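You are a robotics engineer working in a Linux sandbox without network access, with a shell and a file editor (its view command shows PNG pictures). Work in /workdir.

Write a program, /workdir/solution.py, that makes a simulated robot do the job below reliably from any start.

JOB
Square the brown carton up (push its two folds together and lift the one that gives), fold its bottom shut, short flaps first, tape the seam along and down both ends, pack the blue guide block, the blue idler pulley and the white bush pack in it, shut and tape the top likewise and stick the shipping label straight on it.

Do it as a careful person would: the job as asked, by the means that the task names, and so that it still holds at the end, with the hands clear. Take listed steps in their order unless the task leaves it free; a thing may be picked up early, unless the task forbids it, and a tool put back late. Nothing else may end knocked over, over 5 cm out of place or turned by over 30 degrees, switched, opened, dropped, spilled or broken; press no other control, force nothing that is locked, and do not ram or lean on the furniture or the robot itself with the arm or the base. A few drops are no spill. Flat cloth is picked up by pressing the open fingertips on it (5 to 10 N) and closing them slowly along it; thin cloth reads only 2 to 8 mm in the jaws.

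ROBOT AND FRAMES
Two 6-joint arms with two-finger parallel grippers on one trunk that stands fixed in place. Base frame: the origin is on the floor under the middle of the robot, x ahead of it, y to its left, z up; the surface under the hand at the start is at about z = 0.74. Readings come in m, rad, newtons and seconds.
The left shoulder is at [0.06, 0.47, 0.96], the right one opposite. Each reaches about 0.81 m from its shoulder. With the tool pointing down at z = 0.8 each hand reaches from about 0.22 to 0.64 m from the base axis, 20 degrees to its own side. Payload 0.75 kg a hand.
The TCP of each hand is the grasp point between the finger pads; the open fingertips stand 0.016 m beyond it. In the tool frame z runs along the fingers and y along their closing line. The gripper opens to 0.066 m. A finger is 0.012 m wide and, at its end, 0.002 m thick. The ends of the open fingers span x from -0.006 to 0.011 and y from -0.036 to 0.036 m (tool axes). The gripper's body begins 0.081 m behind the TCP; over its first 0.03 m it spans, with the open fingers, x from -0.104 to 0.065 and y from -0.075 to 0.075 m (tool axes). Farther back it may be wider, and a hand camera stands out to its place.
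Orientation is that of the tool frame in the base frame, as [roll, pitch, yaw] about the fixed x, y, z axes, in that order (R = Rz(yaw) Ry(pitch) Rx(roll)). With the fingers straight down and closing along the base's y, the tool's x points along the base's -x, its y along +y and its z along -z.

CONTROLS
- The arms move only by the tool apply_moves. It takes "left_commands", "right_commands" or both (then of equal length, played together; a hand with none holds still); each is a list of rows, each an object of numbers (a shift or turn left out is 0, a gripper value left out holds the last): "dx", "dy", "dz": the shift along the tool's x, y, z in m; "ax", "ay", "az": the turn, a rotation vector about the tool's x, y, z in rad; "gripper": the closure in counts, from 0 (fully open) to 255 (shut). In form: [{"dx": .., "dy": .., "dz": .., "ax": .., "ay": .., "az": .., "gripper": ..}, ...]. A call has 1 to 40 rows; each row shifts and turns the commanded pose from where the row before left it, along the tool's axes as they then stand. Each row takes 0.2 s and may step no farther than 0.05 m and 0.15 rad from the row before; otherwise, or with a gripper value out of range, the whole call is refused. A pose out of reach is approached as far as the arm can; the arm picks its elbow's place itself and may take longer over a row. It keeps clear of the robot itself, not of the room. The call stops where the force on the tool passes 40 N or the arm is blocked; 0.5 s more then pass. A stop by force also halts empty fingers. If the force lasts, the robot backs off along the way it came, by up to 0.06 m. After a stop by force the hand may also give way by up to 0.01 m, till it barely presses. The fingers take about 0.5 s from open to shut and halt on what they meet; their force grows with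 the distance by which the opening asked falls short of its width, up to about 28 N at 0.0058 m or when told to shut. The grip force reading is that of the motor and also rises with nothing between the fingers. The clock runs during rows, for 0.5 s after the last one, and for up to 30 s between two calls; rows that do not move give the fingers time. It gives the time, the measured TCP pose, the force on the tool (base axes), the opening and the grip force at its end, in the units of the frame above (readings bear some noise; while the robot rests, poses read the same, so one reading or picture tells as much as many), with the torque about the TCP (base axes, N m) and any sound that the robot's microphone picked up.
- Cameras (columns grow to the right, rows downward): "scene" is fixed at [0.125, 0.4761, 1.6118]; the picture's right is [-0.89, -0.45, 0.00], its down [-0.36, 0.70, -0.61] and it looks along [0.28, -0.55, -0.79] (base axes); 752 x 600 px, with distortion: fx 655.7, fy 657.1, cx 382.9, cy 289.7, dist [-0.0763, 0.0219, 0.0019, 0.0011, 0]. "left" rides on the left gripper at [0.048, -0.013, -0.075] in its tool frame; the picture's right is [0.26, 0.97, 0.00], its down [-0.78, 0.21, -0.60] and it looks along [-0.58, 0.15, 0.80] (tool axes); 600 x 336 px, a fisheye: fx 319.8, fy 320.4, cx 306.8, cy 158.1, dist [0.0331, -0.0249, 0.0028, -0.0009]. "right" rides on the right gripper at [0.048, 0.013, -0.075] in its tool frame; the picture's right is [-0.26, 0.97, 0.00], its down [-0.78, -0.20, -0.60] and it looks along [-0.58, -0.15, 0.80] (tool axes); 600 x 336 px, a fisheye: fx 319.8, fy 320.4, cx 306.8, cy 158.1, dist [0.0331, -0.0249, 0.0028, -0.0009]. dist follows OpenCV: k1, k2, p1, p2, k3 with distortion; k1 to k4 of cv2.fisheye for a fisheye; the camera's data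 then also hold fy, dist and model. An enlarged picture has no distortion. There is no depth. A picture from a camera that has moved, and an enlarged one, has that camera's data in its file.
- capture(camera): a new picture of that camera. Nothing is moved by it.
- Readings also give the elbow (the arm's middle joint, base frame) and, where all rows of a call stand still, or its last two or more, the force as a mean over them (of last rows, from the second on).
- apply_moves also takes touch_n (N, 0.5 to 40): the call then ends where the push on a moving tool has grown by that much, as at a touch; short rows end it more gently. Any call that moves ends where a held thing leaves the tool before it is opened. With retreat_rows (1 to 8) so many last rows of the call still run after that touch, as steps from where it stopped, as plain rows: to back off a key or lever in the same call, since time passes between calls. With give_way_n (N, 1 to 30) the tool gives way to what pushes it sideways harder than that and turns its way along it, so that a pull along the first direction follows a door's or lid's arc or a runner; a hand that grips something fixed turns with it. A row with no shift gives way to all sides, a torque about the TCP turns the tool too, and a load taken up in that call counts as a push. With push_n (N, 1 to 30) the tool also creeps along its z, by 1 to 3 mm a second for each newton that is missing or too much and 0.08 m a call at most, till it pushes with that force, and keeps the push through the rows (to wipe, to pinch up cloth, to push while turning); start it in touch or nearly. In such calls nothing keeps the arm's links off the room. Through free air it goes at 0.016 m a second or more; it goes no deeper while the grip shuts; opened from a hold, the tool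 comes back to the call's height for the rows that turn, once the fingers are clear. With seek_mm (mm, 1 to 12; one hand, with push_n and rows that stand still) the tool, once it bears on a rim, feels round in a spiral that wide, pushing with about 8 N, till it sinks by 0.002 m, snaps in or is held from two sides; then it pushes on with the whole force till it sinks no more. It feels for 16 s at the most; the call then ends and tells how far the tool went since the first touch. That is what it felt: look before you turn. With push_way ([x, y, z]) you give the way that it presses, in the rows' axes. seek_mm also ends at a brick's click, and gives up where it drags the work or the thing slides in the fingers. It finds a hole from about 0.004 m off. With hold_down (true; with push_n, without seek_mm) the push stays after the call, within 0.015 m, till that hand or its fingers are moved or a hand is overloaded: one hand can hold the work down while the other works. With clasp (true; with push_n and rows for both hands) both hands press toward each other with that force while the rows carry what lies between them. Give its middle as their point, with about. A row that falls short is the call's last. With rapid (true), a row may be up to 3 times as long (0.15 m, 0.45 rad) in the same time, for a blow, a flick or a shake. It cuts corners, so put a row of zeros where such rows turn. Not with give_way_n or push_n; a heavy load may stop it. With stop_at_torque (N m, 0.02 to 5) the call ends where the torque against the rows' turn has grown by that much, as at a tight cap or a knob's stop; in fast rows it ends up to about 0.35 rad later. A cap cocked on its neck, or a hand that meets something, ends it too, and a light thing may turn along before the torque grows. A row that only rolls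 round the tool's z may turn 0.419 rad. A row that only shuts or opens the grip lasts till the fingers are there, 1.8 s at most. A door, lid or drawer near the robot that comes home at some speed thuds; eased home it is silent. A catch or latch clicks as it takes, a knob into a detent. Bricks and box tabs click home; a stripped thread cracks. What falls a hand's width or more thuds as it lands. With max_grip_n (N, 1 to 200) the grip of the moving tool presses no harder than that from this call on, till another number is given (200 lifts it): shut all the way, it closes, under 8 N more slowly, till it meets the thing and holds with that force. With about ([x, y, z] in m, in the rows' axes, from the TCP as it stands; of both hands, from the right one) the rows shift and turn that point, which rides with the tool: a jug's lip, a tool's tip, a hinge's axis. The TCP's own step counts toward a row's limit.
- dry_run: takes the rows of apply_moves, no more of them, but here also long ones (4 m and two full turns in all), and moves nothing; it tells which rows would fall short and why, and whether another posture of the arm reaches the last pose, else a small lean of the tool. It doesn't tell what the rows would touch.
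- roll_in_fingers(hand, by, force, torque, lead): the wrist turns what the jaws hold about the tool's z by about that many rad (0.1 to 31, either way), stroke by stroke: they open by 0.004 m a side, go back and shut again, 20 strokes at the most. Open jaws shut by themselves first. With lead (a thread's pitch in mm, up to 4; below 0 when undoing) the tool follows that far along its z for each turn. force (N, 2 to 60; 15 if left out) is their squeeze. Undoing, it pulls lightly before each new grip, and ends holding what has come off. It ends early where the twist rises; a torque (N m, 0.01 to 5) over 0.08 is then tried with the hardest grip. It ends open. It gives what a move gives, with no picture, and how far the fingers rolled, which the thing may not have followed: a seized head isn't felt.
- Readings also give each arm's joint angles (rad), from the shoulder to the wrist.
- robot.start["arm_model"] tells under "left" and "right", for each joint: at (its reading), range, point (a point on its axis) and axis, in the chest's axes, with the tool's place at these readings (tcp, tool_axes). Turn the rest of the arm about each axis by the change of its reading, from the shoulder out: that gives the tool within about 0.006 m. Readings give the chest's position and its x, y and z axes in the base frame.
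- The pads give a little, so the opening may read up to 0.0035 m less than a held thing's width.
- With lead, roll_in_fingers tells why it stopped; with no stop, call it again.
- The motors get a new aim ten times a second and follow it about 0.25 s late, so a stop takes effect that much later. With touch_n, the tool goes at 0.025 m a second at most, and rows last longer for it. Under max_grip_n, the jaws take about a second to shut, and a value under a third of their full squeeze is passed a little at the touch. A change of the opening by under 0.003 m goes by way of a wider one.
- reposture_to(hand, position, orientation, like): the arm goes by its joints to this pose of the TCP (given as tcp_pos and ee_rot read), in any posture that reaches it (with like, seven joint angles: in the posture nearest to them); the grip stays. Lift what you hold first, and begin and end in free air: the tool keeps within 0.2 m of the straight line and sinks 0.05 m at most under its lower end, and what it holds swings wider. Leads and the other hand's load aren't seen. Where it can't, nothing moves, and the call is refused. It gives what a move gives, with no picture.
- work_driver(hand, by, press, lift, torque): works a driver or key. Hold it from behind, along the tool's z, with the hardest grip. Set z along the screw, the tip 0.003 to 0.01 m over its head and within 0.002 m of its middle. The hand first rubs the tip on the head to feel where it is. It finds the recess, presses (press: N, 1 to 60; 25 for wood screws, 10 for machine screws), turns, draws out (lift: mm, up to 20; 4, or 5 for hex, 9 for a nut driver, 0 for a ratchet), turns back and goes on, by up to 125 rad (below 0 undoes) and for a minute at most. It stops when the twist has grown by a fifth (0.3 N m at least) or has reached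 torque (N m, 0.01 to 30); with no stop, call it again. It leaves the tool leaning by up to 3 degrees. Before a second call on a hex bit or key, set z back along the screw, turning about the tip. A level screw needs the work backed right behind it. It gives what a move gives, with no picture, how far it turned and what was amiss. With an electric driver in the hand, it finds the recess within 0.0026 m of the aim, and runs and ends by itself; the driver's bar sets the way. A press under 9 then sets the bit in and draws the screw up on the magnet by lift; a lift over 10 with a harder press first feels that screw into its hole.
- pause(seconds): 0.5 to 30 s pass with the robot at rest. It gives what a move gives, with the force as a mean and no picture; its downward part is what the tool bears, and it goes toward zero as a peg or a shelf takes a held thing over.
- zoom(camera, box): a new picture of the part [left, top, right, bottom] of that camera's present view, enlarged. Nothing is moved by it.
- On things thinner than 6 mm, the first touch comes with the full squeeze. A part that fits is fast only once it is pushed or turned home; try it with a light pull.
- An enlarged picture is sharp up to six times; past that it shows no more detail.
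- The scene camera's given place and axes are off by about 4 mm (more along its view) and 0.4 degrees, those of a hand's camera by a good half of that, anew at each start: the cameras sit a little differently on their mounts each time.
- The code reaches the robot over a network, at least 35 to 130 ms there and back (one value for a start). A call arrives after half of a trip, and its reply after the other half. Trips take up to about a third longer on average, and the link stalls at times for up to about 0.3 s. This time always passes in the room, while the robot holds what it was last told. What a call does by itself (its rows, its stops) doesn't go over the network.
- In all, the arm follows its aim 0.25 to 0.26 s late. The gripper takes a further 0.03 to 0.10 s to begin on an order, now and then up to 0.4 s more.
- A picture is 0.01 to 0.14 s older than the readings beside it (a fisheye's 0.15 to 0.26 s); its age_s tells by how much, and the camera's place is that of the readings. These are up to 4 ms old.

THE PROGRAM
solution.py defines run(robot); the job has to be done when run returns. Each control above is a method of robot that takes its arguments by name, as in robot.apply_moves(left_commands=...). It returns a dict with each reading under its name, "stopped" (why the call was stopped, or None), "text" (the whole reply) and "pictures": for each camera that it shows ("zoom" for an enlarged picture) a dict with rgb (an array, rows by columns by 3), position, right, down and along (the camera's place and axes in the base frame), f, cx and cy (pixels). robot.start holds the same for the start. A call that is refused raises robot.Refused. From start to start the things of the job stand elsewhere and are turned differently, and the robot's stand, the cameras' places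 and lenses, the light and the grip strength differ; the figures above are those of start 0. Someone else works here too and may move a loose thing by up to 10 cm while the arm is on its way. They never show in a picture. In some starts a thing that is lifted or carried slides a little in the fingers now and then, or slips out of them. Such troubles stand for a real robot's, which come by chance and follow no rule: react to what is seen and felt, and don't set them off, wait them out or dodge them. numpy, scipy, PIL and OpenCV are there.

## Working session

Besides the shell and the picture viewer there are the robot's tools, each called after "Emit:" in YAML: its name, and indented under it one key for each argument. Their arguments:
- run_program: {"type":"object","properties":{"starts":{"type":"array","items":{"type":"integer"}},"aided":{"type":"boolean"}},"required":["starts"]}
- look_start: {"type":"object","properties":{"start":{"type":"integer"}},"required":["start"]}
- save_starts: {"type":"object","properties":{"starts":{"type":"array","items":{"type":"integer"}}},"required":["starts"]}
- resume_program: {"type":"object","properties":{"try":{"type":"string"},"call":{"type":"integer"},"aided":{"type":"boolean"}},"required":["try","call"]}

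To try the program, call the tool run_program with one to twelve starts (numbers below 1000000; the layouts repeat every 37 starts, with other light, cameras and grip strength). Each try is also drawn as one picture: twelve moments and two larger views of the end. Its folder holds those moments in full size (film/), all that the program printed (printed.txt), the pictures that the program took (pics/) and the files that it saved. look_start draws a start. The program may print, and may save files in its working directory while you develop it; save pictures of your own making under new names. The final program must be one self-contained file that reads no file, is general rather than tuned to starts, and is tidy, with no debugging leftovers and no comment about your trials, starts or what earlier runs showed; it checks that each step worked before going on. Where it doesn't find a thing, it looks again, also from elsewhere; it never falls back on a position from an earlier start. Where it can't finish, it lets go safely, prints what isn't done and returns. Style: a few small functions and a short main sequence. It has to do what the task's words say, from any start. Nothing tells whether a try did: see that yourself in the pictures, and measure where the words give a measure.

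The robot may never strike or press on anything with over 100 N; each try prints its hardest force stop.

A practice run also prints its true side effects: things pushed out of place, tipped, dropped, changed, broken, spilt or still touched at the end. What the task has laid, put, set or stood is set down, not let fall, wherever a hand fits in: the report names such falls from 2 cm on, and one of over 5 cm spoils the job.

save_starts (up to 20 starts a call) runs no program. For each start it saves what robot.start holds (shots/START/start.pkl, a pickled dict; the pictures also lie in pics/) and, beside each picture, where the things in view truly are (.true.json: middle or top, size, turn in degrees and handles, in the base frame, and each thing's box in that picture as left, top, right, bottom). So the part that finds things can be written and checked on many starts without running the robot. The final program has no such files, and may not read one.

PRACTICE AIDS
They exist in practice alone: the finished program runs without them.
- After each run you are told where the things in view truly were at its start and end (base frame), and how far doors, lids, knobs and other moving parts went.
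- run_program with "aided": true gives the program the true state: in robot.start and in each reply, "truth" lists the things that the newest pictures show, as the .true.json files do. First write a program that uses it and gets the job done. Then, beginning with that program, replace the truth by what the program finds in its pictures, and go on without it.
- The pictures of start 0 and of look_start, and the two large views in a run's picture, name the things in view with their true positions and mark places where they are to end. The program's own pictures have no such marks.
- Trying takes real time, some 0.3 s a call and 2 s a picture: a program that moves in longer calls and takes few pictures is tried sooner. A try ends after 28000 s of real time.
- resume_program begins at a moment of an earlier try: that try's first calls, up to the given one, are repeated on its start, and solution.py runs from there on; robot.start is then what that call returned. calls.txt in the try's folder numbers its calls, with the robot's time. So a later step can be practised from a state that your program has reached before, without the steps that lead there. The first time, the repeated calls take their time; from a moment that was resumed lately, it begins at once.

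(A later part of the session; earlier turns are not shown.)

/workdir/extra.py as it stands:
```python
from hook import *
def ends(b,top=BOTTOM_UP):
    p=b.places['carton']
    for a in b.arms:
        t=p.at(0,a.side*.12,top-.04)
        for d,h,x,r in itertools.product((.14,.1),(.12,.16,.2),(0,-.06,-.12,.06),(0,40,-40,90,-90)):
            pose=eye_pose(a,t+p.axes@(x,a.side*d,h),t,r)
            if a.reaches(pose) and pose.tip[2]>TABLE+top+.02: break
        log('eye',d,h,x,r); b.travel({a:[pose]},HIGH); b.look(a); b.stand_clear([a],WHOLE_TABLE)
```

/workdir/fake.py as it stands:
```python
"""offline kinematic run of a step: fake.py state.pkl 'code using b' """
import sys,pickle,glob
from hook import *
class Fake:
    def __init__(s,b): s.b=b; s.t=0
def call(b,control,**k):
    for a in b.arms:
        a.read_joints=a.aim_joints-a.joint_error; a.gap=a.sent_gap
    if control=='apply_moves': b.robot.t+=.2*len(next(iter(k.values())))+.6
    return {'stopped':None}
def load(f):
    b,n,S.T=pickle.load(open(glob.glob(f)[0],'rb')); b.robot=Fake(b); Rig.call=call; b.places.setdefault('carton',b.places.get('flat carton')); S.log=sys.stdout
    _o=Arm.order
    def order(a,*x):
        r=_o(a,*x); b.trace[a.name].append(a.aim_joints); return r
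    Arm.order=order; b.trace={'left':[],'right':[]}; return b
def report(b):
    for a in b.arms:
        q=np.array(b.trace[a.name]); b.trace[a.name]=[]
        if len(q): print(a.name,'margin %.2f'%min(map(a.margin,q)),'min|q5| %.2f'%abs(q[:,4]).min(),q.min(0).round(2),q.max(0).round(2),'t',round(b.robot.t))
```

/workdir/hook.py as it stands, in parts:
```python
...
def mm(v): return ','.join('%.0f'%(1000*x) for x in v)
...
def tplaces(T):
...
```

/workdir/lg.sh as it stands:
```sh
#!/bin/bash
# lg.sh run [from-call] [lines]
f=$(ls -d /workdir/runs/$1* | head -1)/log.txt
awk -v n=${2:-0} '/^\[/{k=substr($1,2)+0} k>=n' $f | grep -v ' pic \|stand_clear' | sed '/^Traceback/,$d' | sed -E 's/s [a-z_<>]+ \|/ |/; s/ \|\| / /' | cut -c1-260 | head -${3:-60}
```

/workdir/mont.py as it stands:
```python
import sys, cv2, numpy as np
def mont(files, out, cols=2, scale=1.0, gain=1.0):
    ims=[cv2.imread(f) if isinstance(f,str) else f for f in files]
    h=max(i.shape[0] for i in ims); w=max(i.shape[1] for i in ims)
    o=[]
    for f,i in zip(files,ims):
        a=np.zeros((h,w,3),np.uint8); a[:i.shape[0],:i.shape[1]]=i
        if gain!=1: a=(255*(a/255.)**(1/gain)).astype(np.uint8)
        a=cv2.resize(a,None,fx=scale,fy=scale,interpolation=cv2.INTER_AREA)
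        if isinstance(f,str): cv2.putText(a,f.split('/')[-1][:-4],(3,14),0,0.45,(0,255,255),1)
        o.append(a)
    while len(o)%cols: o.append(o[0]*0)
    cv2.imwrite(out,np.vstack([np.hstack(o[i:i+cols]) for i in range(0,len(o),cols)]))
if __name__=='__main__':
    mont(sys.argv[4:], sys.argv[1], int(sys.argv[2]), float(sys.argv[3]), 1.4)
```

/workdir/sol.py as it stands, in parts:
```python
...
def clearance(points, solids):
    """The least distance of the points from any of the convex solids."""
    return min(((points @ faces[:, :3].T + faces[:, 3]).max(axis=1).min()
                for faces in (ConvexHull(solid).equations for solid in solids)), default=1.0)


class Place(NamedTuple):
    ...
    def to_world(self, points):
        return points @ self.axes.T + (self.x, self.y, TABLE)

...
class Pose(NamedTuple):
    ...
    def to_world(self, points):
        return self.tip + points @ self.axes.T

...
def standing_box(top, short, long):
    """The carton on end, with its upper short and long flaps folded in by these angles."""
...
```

Emit:
resume_program:
  try: "089_start0"
  call: 379
  aided: true

```text
start 0: the program ran to its end; ended at 1025 s after 142 calls; force stops 0; side effects: none; picture: runs/091_start0/film.png
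truly, at the start (base frame, m): brown carton middle [0.42, -0.065, 0.742], turned -90.0 degrees; blue guide block middle [0.428, 0.128, 0.754], turned 54.0 degrees; brown carton inside top [0.375, -0.065, 0.828], turned -90.0 degrees; blue idler pulley middle [0.288, 0.258, 0.753], turned -99.0 degrees; white bush pack middle [0.464, 0.295, 0.755], turned 99.0 degrees; shipping label middle [0.535, 0.17, 0.815], turned -90.0 degrees; brown carton front bottom flap middle [0.326, -0.065, 0.742], turned to 0.0 degrees (shut 90.0, open 0.0); brown carton left bottom flap middle [0.33, -0.03, 0.749], turned to 0.0 degrees (shut 90.0, open 0.0); brown carton back bottom flap middle [0.326, -0.235, 0.752], turned to 0.0 degrees (shut 90.0, open 0.0); label feeder middle [0.561, 0.17, 0.777], turned -90.0 degrees; brown carton left wall middle [0.42, -0.03, 0.749], turned to 2.0 degrees (shut 90.0, open 0.0); brown carton back wall middle [0.42, -0.235, 0.752], turned to 178.0 degrees (shut 90.0, open 0.0); brown carton front top flap middle [0.514, -0.065, 0.742], turned to 0.0 degrees (shut 90.0, open 0.0); brown carton left top flap middle [0.51, -0.03, 0.749], turned to 0.0 degrees (shut 90.0, open 0.0); brown carton back top flap middle [0.514, -0.235, 0.752], turned to 0.0 degrees (shut 90.0, open 0.0); red tape gun middle [0.434, -0.486, 0.769], turned 10.0 degrees
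truly, at the end (base frame, m): brown carton middle [0.47, -0.103, 0.792], turned -51.0 degrees; blue guide block middle [0.437, -0.128, 0.761], turned 39.0 degrees; shipping label middle [0.442, -0.132, 0.845], turned -140.0 degrees; brown carton back top flap middle [0.372, -0.188, 0.843], turned to 89.9 degrees (shut 90.0, open 0.0); brown carton right top flap middle [0.453, -0.221, 0.839], turned to 90.0 degrees (shut 90.0, open 0.0); brown carton back wall middle [0.338, -0.215, 0.792], turned to 91.3 degrees (shut 90.0, open 0.0); brown carton right wall middle [0.481, -0.254, 0.792], turned to 88.7 degrees (shut 90.0, open 0.0); brown carton front top flap middle [0.437, -0.13, 0.843], turned to 90.3 degrees (shut 90.0, open 0.0); brown carton left top flap middle [0.355, -0.098, 0.839], turned to 90.0 degrees (shut 90.0, open 0.0); brown carton left wall middle [0.327, -0.065, 0.792], turned to 88.7 degrees (shut 90.0, open 0.0); brown carton left bottom flap middle [0.355, -0.098, 0.745], turned to 89.7 degrees (shut 90.0, open 0.0); red tape gun middle [0.488, -0.611, 0.769], turned 0.0 degrees
truly, parts that move: brown carton front bottom flap turns from 90 (shut) to 0 (open) degrees: 0 at the start, 0 to 0 on the way, 0 at the end; brown carton left bottom flap turns from 90 (shut) to 0 (open) degrees: 0 at the start, 0 to 89.7 on the way, 89.7 at the end; brown carton back bottom flap turns from 90 (shut) to 0 (open) degrees: 0 at the start, 0 to 90 on the way, 90 at the end; brown carton left wall turns from 90 (shut) to 0 (open) degrees: 2 at the start, 2 to 88.7 on the way, 88.7 at the end; brown carton back wall turns from 90 (shut) to 0 (open) degrees: 178 at the start, 91.3 to 178 on the way, 91.3 at the end; brown carton front top flap turns from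 90 (shut) to 0 (open) degrees: 0 at the start, 0 to 90.3 on the way, 90.3 at the end; brown carton left top flap turns from 90 (shut) to 0 (open) degrees: 0 at the start, 0 to 90.1 on the way, 90 at the end; brown carton back top flap turns from 90 (shut) to 0 (open) degrees: 0 at the start, 0 to 90.1 on the way, 89.9 at the end
DONE 1025s call 521 C 404,-159,792 y39 up90 p0 w89 bt89 ft90 lb89 lt90 rt90
```

```bash
cd /workdir && ./lg.sh 091 0 50 | sed 's/ C .*//' | cut -c1-170; python3 mont.py tmp/a.png 4 0.66 $(ls runs/091_start0/my/*left.png | tail -n +5 | sed -n '1p;2p;3p;4p;10p;12p;13p;14p;15p') $(ls runs/091_start0/my/*right.png | tail -11 | sed -n '1p;7p;11p')
```

```text
===== 12 label
    see carton105 403,-162 y39.5 m0.69 ERR -120,5 y0.5
    see label75 534,165 y-0.5 m0.65 ERR -1,-5 y-0.5
[385] 934 | l 484,161,924 e 2,-2,8 f -6,3,-0 o66
    see label75 537,166 y-0.5 m0.96 ERR 2,-4 y-0.5
[388] 942 | l 439,163,927 e -1,-4,9 f 1,0,2 o30
[389] 944 | l 460,164,840 e 5,-3,10 f -0,3,2 o30 <label 7,1,79 t0>
[390] 945 | l 457,167,831 e 2,0,1 f 1,-0,2 o30 <label 4,10,79 t0>
[391] 946 | l 454,167,828 e -1,1,-2 f -0,-1,-0 o30 <label 3,13,81 t0>
[392] 946 | l 453,169,826 e -2,2,-4 f 0,1,-2 o30 <label 2,16,81 t0>
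[393] 953 | l 475,167,971 e -5,0,3 f 0,-0,-2 o0 <label 7,-11,43 t32>
[394] 955 | l 409,-112,985 e -3,-2,10 f -2,2,1 o0 <label 6,-13,43 t34>
[395] 956 | l 409,-112,984 e -3,-2,9 f -2,2,1 o0 <label 6,-12,43 t34>
[401] 960 | l 410,-112,933 e -2,-2,9 f -1,0,1 o0 <label 7,-13,43 t34>
[405] 962 | l 412,-111,927 e -0,-1,2 f 0,-1,2 o0 <label 6,-12,43 t35>
[409] 963 | l 412,-110,923 e 0,0,-1 f 0,1,1 o0 <label 7,-12,44 t34>
[413] 965 | l 413,-111,893 e 1,-1,-1 f 1,0,2 o0 <label 7,-8,44 t30>
[417] 967 | l 412,-104,876 e 5,0,1 f 0,-1,1 o0 <label 6,1,44 t18>
[421] 968 | l 409,-103,857 e 5,-2,5 f -3,6,5 o0 <label 6,15,41 t0>
[425] 972 | r 542,-507,1038 e 83,-340,97 f 0,0,2 o0 <label 7,15,42 t0>
    FLIP right reposture<<genexpr>
[427] 978 | r 459,-167,936 e -0,1,-5 f 0,0,1 o0 <label 7,16,41 t0> <label 63,39,53 t0>
[428] 980 | r 461,-167,868 e 1,1,-2 f 1,1,2 o0 <label 7,16,41 t0> <label 7,37,16 t0>
[432] 981 | r 462,-166,852 e 2,1,1 f -1,0,16 o0 <label 6,14,41 t0> <label -7,37,6 t0>
[436] 982 | r 462,-166,852 e 2,1,1 f 0,0,16 o0 <label 6,14,41 t0> <label -7,37,6 t0>
[440] 984 | r 461,-169,865 e 1,-1,-5 f 0,-0,-3 o0 <label 6,14,41 t0> <label 4,39,15 t0>
[444] 985 | r 442,-144,867 e 2,1,-4 f 3,2,-2 o0 <label 6,14,41 t0> <label 7,8,14 t0>
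[448] 987 | r 441,-144,852 e 1,0,1 f -0,-1,19 o0 <label 6,16,40 t0> <block 73,16,54 t0> <label -6,7,7 t0>
[452] 988 | r 442,-144,851 e 1,0,1 f -0,-1,19 o0 <label 6,16,40 t0> <block 73,16,54 t0> <label -6,7,6 t0>
[456] 989 | l 410,-103,856 e 6,-2,-1 f 2,-3,-2 o12 | r 442,-144,851 e 1,0,1 f -1,-2,18 o0 <label 6,13,42 t0> <block 73,16,53 t0> <label -2,9,8 t0>
[460] 991 | l 382,-70,853 e 4,0,-4 f 2,-4,-2 o12 | r 442,-144,852 e 1,1,1 f -1,-2,19 o0 <label 6,32,80 t0> <block 74,16,53 t0> <label -0,9,9 t0>
[464] 993 | l 367,-54,960 e 1,0,-4 f 1,-3,-2 o12 | r 442,-144,851 e 2,1,1 f -1,-0,18 o0 <block 74,16,52 t0> <label -0,9,9 t0>
[468] 995 | r 441,-143,865 e 0,1,-5 f -1,0,-4 o0 <label 12,8,18 t0>
[472] 997 | r 443,-143,939 e 2,1,-1 f 1,-0,-3 o0 <label 76,11,56 t0>
[476] 998 | r 426,-123,942 e 2,3,1 f -1,-1,0 o0 <label 80,-17,56 t0>
[480] 1000 | r 426,-122,868 e 2,3,-3 f -0,0,2 o0 <label 17,-18,16 t0>
[484] 1002 | r 426,-122,852 e 1,3,1 f 0,0,18 o0 <block 75,-12,51 t0> <label 3,-18,8 t0>
[488] 1003 | r 426,-122,852 e 1,3,1 f 0,-0,19 o0 <block 75,-12,51 t0> <label 3,-18,8 t0>
[492] 1004 | r 425,-125,865 e -0,0,-5 f 1,-0,-3 o0 <label 13,-17,18 t0>
[496] 1006 | r 407,-101,869 e 1,1,-2 f -2,-1,1 o0 <label 17,-47,17 t0>
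[500] 1007 | r 408,-99,852 e 3,3,1 f -1,0,17 o0 <block 76,-42,48 t0> <label 4,-47,6 t0>
[504] 1008 | r 408,-99,852 e 3,3,1 f -0,-0,17 o0 <block 76,-42,48 t0> <label 4,-47,6 t0>
[508] 1010 | r 407,-100,866 e 2,2,-4 f 0,1,-3 o0 <label 15,-47,14 t0>
[512] 1012 | r 407,-101,937 e 2,1,-4 f 0,1,-2 o0
    FLIP right reposture<<genexpr>
    see carton105 405,-164 y39.5 m0.53 ERR 1,-5 y0.4
DONE 1025s call 521
```

View /workdir/tmp/a.png

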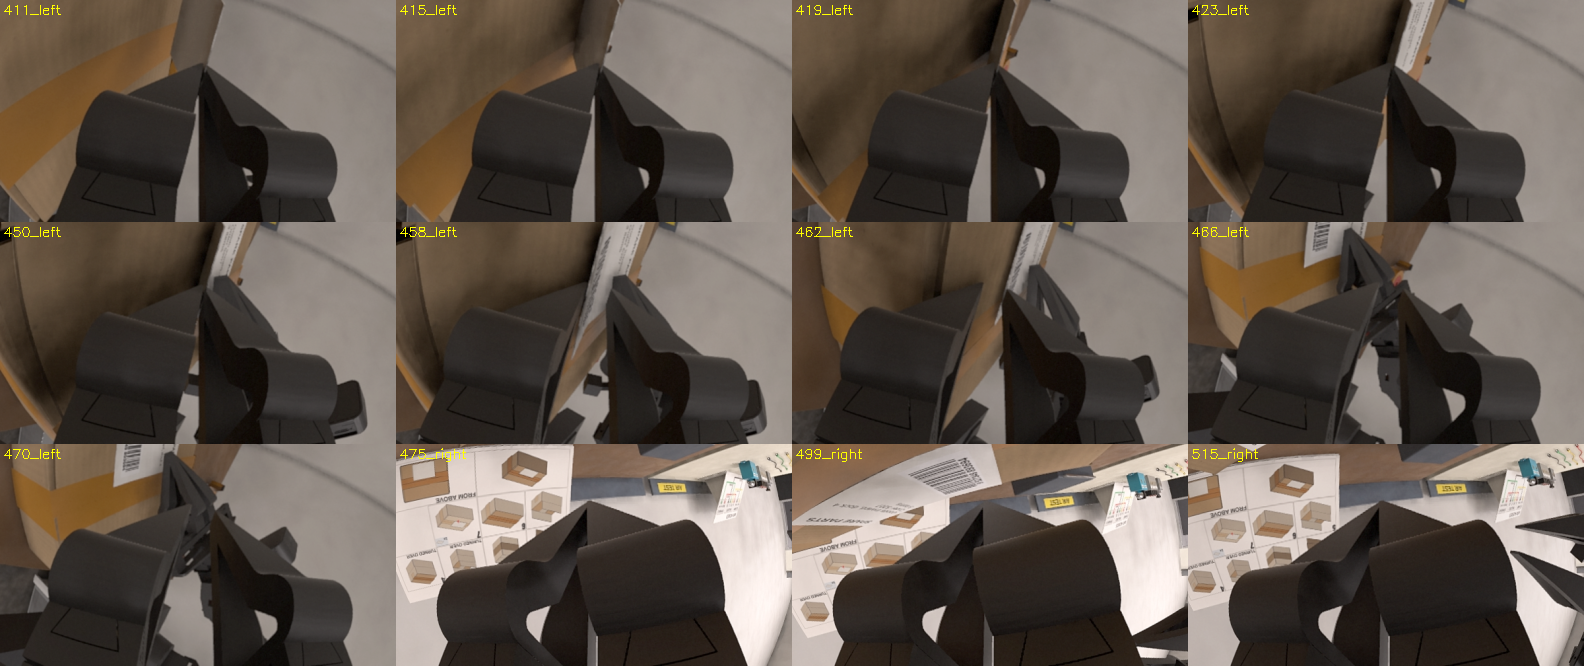

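```bash
cd /workdir; awk '/===== 4/,0' runs/089_start22/log.txt | grep 'slide_flat' | head -4 | cut -c1-170;  ./lg.sh 089_start32 372 24 | sed 's/ C\(.*\)w[0-9]*/ C\1/; s/<[^>]*>//g' | cut -c1-215; ./lg.sh 089_start0 264 22 | sed 's/ C .*//' | cut -c1-180
```

```text
[151] 287s slide_flat<line_up | r 470,-354,815 e -0,0,3 f -2,0,1 o0 || C 467,-354,747 y-11 up0 p-0 w2
[152] 294s slide_flat<line_up | r 368,-231,813 e 2,-1,1 f 0,0,-4 o0 || C 467,-354,747 y-11 up0 p-0 w2
[158] 305s slide_flat<line_up | r 468,-353,815 e -0,1,3 f -1,0,1 o0 || C 467,-354,747 y-11 up0 p-0 w2
[159] 312s slide_flat<line_up | r 367,-230,813 e 0,1,1 f 0,-0,-2 o0 || C 467,-354,747 y-11 up0 p-0 w2
    FLIP right reposture
    see carton157 394,-160 y36.5 m0.59 ERR 1,-3 y-1.4
    see carton105 396,-162 y37.0 m0.50 ERR 2,-5 y-0.9
    see carton157 394,-160 y36.5 m0.62 ERR 1,-3 y-1.4
[380] 866 | l 352,-104,942 e -1,0,2 f -2,5,-0 o66 C 393,-157,792 y38 up90 p0  bb90 bt51 fb90 ft51 lb89 lt90 rt88
[381] 869 | l 356,-97,849 e 4,7,-1 f -4,9,22 o65 C 394,-160,792 y38 up90 p-0  bb90 bt90 fb90 ft89 lb89 lt90 rb89 rt90
[382] 873 | l 356,-97,850 e 4,6,-1 f -4,9,24 o65 | r 434,-566,944 e 2,-2,3 f -3,3,-1 o66 C 394,-160,792 y38 up90 p-0  bb90 bt90 fb90 ft89 lb89 lt90 rb89 rt90
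    see tape gun53 526,-610 y0.0 m0.72 ERR 4,-6 y-1.0
[385] 879 | l 356,-98,850 e 4,6,-1 f -4,8,23 o65 | r 458,-637,868 e 3,0,3 f 0,-0,0 o50 C 394,-160,792 y38 up90 p0  bb90 bt90 fb90 ft89 lb89 lt90 rt90
[386] 881 | l 356,-97,849 e 4,7,-1 f -4,8,24 o65 | r 462,-637,748 e 6,0,3 f -2,1,2 o50  C 394,-160,792 y38 up90 p0  bb90 bt90 fb90 ft89 lb89 lt90 rt90
[387] 884 | l 356,-97,849 e 4,7,-1 f -4,9,25 o65 | r 461,-637,849 e 5,-0,4 f 1,-1,-7 o22  C 394,-160,792 y38 up90 p0  bb90 bt90 fb90 ft89 lb89 lt90 rt90
[389] 894 | l 356,-98,850 e 4,6,-1 f -3,8,23 o65 | r 519,-296,1057 e -2,-1,-2 f -4,-1,-6 o22 ROLLER -16,-133,51 sl95 hand95 F -3,1,-6 t85 C 394,-160,792 y38 up90 p0  bb90 bt90 fb90 ft89 lb89 lt90 rt90
  ! call 392 follows<roll_tape stopped in row 24 (left hand): the force on the tool passed its limit at 40 N (the readings are from after the stop); the commanded pose is now the measured one {'heard': 'rip'}
[393] 902 | l 357,-99,850 e 5,5,-1 f -4,12,20 o65 ROLLER 2,-136,-47 sl148 hand148 F -3,3,-3 t89 C 394,-160,792 y38 up90 p-0  bt90 fb90 ft90 lt90 rb89 rt90
[393] 902 | l 357,-99,850 e 5,5,-1 f -4,12,20 o65 | r 596,-381,858 e 1,-0,0 f -4,1,-3 o22 ROLLER 2,-136,-47 sl148 hand148 F -3,3,-3 t89 C 394,-160,792 y38 up90 p-0  bt90 fb90 ft90 lt90 rb89 rt90
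  ! call 394 run_tape<tape_seam  {'heard': 'snap'}
[394] 907 | l 357,-99,849 e 5,5,-2 f -4,11,20 o65 | r 544,-321,1092 e 5,-2,5 f 1,1,-5 o22 ROLLER -12,-181,82 sl90 hand91 F 1,-0,-5 t85 C 395,-160,792 y38 up90 p-0  bt90 fb90 ft90 lt90 rb89 rt90
[395] 908 | l 352,-105,939 e -1,-1,-1 f 0,-1,-2 o66 | r 545,-322,1093 e 5,-2,6 f 1,-0,-6 o22 ROLLER -10,-185,83 sl90 hand91 F 1,-1,-6 t85 C 394,-159,792 y38 up90 p-0  bt53 fb90 ft53 lt90 rb89 rt88
[397] 918 | r 451,-636,846 e 1,1,1 f -0,1,-3 o22  C 394,-159,792 y38 up90 p-0  bt53 fb90 ft53 lt90 rb89 rt88
[398] 921 | r 454,-637,749 e 4,0,4 f -2,2,1 o22  C 394,-159,792 y38 up90 p-0  bt53 fb90 ft53 lt90 rb89 rt88
[399] 924 | r 455,-639,870 e 5,-2,5 f 0,0,-2 o50 C 394,-159,792 y38 up90 p-0  bt53 fb90 ft53 lt90 rb89 rt88
    see carton157 394,-162 y38.0 m0.66 ERR 1,-3 y-0.1
    see carton105 398,-165 y37.0 m0.55 ERR 4,-6 y-1.1
    see carton157 394,-162 y38.0 m0.65 ERR 1,-3 y-0.1
[264] 622 | l 472,292,792 e 6,-0,9 f 1,-0,2 o61
[265] 623 | l 467,294,784 e 1,2,1 f 1,0,2 o61
[266] 624 | l 466,291,783 e 0,-1,-0 f 0,0,1 o61
[267] 625 | l 466,291,748 e -0,-1,0 f -0,0,1 o61
[268] 628 | l 452,315,867 e -1,1,-4 f 0,-0,-3 o44 <pack 4,-2,-8 t0>
  ! call 269 stow<pack stopped in row 10 (left hand): the held thing left the tool; the commanded pose is now the measured one {'heard': 'thud'}
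[269] 631 | l 452,154,981 e 0,0,0 f 4,-3,0 o0
[270] 633 | l 338,-38,990 e -3,-3,10 f -2,4,-1 o0
[271] 634 | l 338,-37,969 e -2,-2,9 f -0,0,1 o0
[272] 635 | l 341,-35,962 e 1,0,2 f 0,0,2 o0
[273] 636 | l 341,-35,960 e 1,-0,-0 f 1,-2,2 o0
[274] 641 | l 343,-28,764 e 6,-2,0 f -4,6,1 o0 <block -1,74,-22 t0> <pulley -33,0,3 t5>
[275] 646 | l 343,-33,976 e 2,2,-4 f -1,-1,-1 o0
    see carton190 374,-19 y31.0 m0.38 ERR -3,-2 y-0.4
    see bush pack30 488,278 y-84.0 m0.77 ERR -1,-3 y0.0
[281] 657 | l 490,325,890 e 7,-2,12 f -0,0,2 o66
    see bush pack30 491,278 y-84.0 m0.86 ERR 2,-3 y0.0
[284] 660 | l 494,273,889 e 3,-5,11 f -3,2,0 o61
[285] 662 | l 495,274,792 e 4,-4,9 f 0,-0,1 o61
[286] 662 | l 493,276,785 e 1,-2,2 f 1,-0,1 o61
[287] 663 | l 492,279,783 e 1,1,0 f 2,1,1 o61
[288] 664 | l 492,279,747 e 1,1,-1 f 1,0,2 o61
```

```bash
cd /workdir && grep -n -A12 'def ends' extra.py; cat > tmp/gh.py <<'E'
import sys; sys.path.insert(0,'/workdir')
from fake import *
import json
b=load('runs/089_start0/state/12@*')
for n in range(37):
    T={}
    for f in glob.glob(f'shots/{n}/pics/*.true.json'):
        d=json.load(open(f)); T.update({t['name']:t for t in (d if isinstance(d,list) else d['things'])})
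    p=tplaces(T).get('tape gun'); l=T.get('leaflet')
    print(n,(mm(p[:2]),round(p.yaw),'cl%.0f'%(1000*clearance(p.to_world(GUN.corners),[STATION.to_world(standing_box(.2,90,90).corners)-.05*Z]))) if p else '', ('card',mm(l['centre']),l['yaw'],mm(l['size'])) if l else '',end='; ')
E
python3 tmp/gh.py
```

```text
2:def ends(b,top=BOTTOM_UP):
3-    p=b.places['carton']
4-    for a in b.arms:
5-        t=p.at(0,a.side*.12,top-.04)
6-        for d,h,x,r in itertools.product((.14,.1),(.12,.16,.2),(0,-.06,-.12,.06),(0,40,-40,90,-90)):
7-            pose=eye_pose(a,t+p.axes@(x,a.side*d,h),t,r)
8-            if a.reaches(pose) and pose.tip[2]>TABLE+top+.02: break
9-        log('eye',d,h,x,r); b.travel({a:[pose]},HIGH); b.look(a); b.stand_clear([a],WHOLE_TABLE)
0 ('462,-471', 10, 'cl115') ; 1  ; 2  ; 3  ; 4  ; 5  ; 6  ; 7 ('512,-521', 10, 'cl186') ; 8  ; 9  ; 10  ; 11  ; 12  ; 13 ('439,-435', 17, 'cl72') ; 14  ; 15  ; 16  ; 17  ; 18  ; 19  ; 20  ; 21  ; 22  ('card', '723,-323,873', -105.0, '420,193,265'); 23  ; 24  ; 25  ; 26  ; 27  ; 28  ; 29 ('556,-588', 26, 'cl265') ; 30 ('562,-496', 27, 'cl197') ; 31  ; 32  ; 33 ('527,-569', 20, 'cl232') ; 34  ; 35 ('502,-415', 19, 'cl97') ; 36  ; 
```

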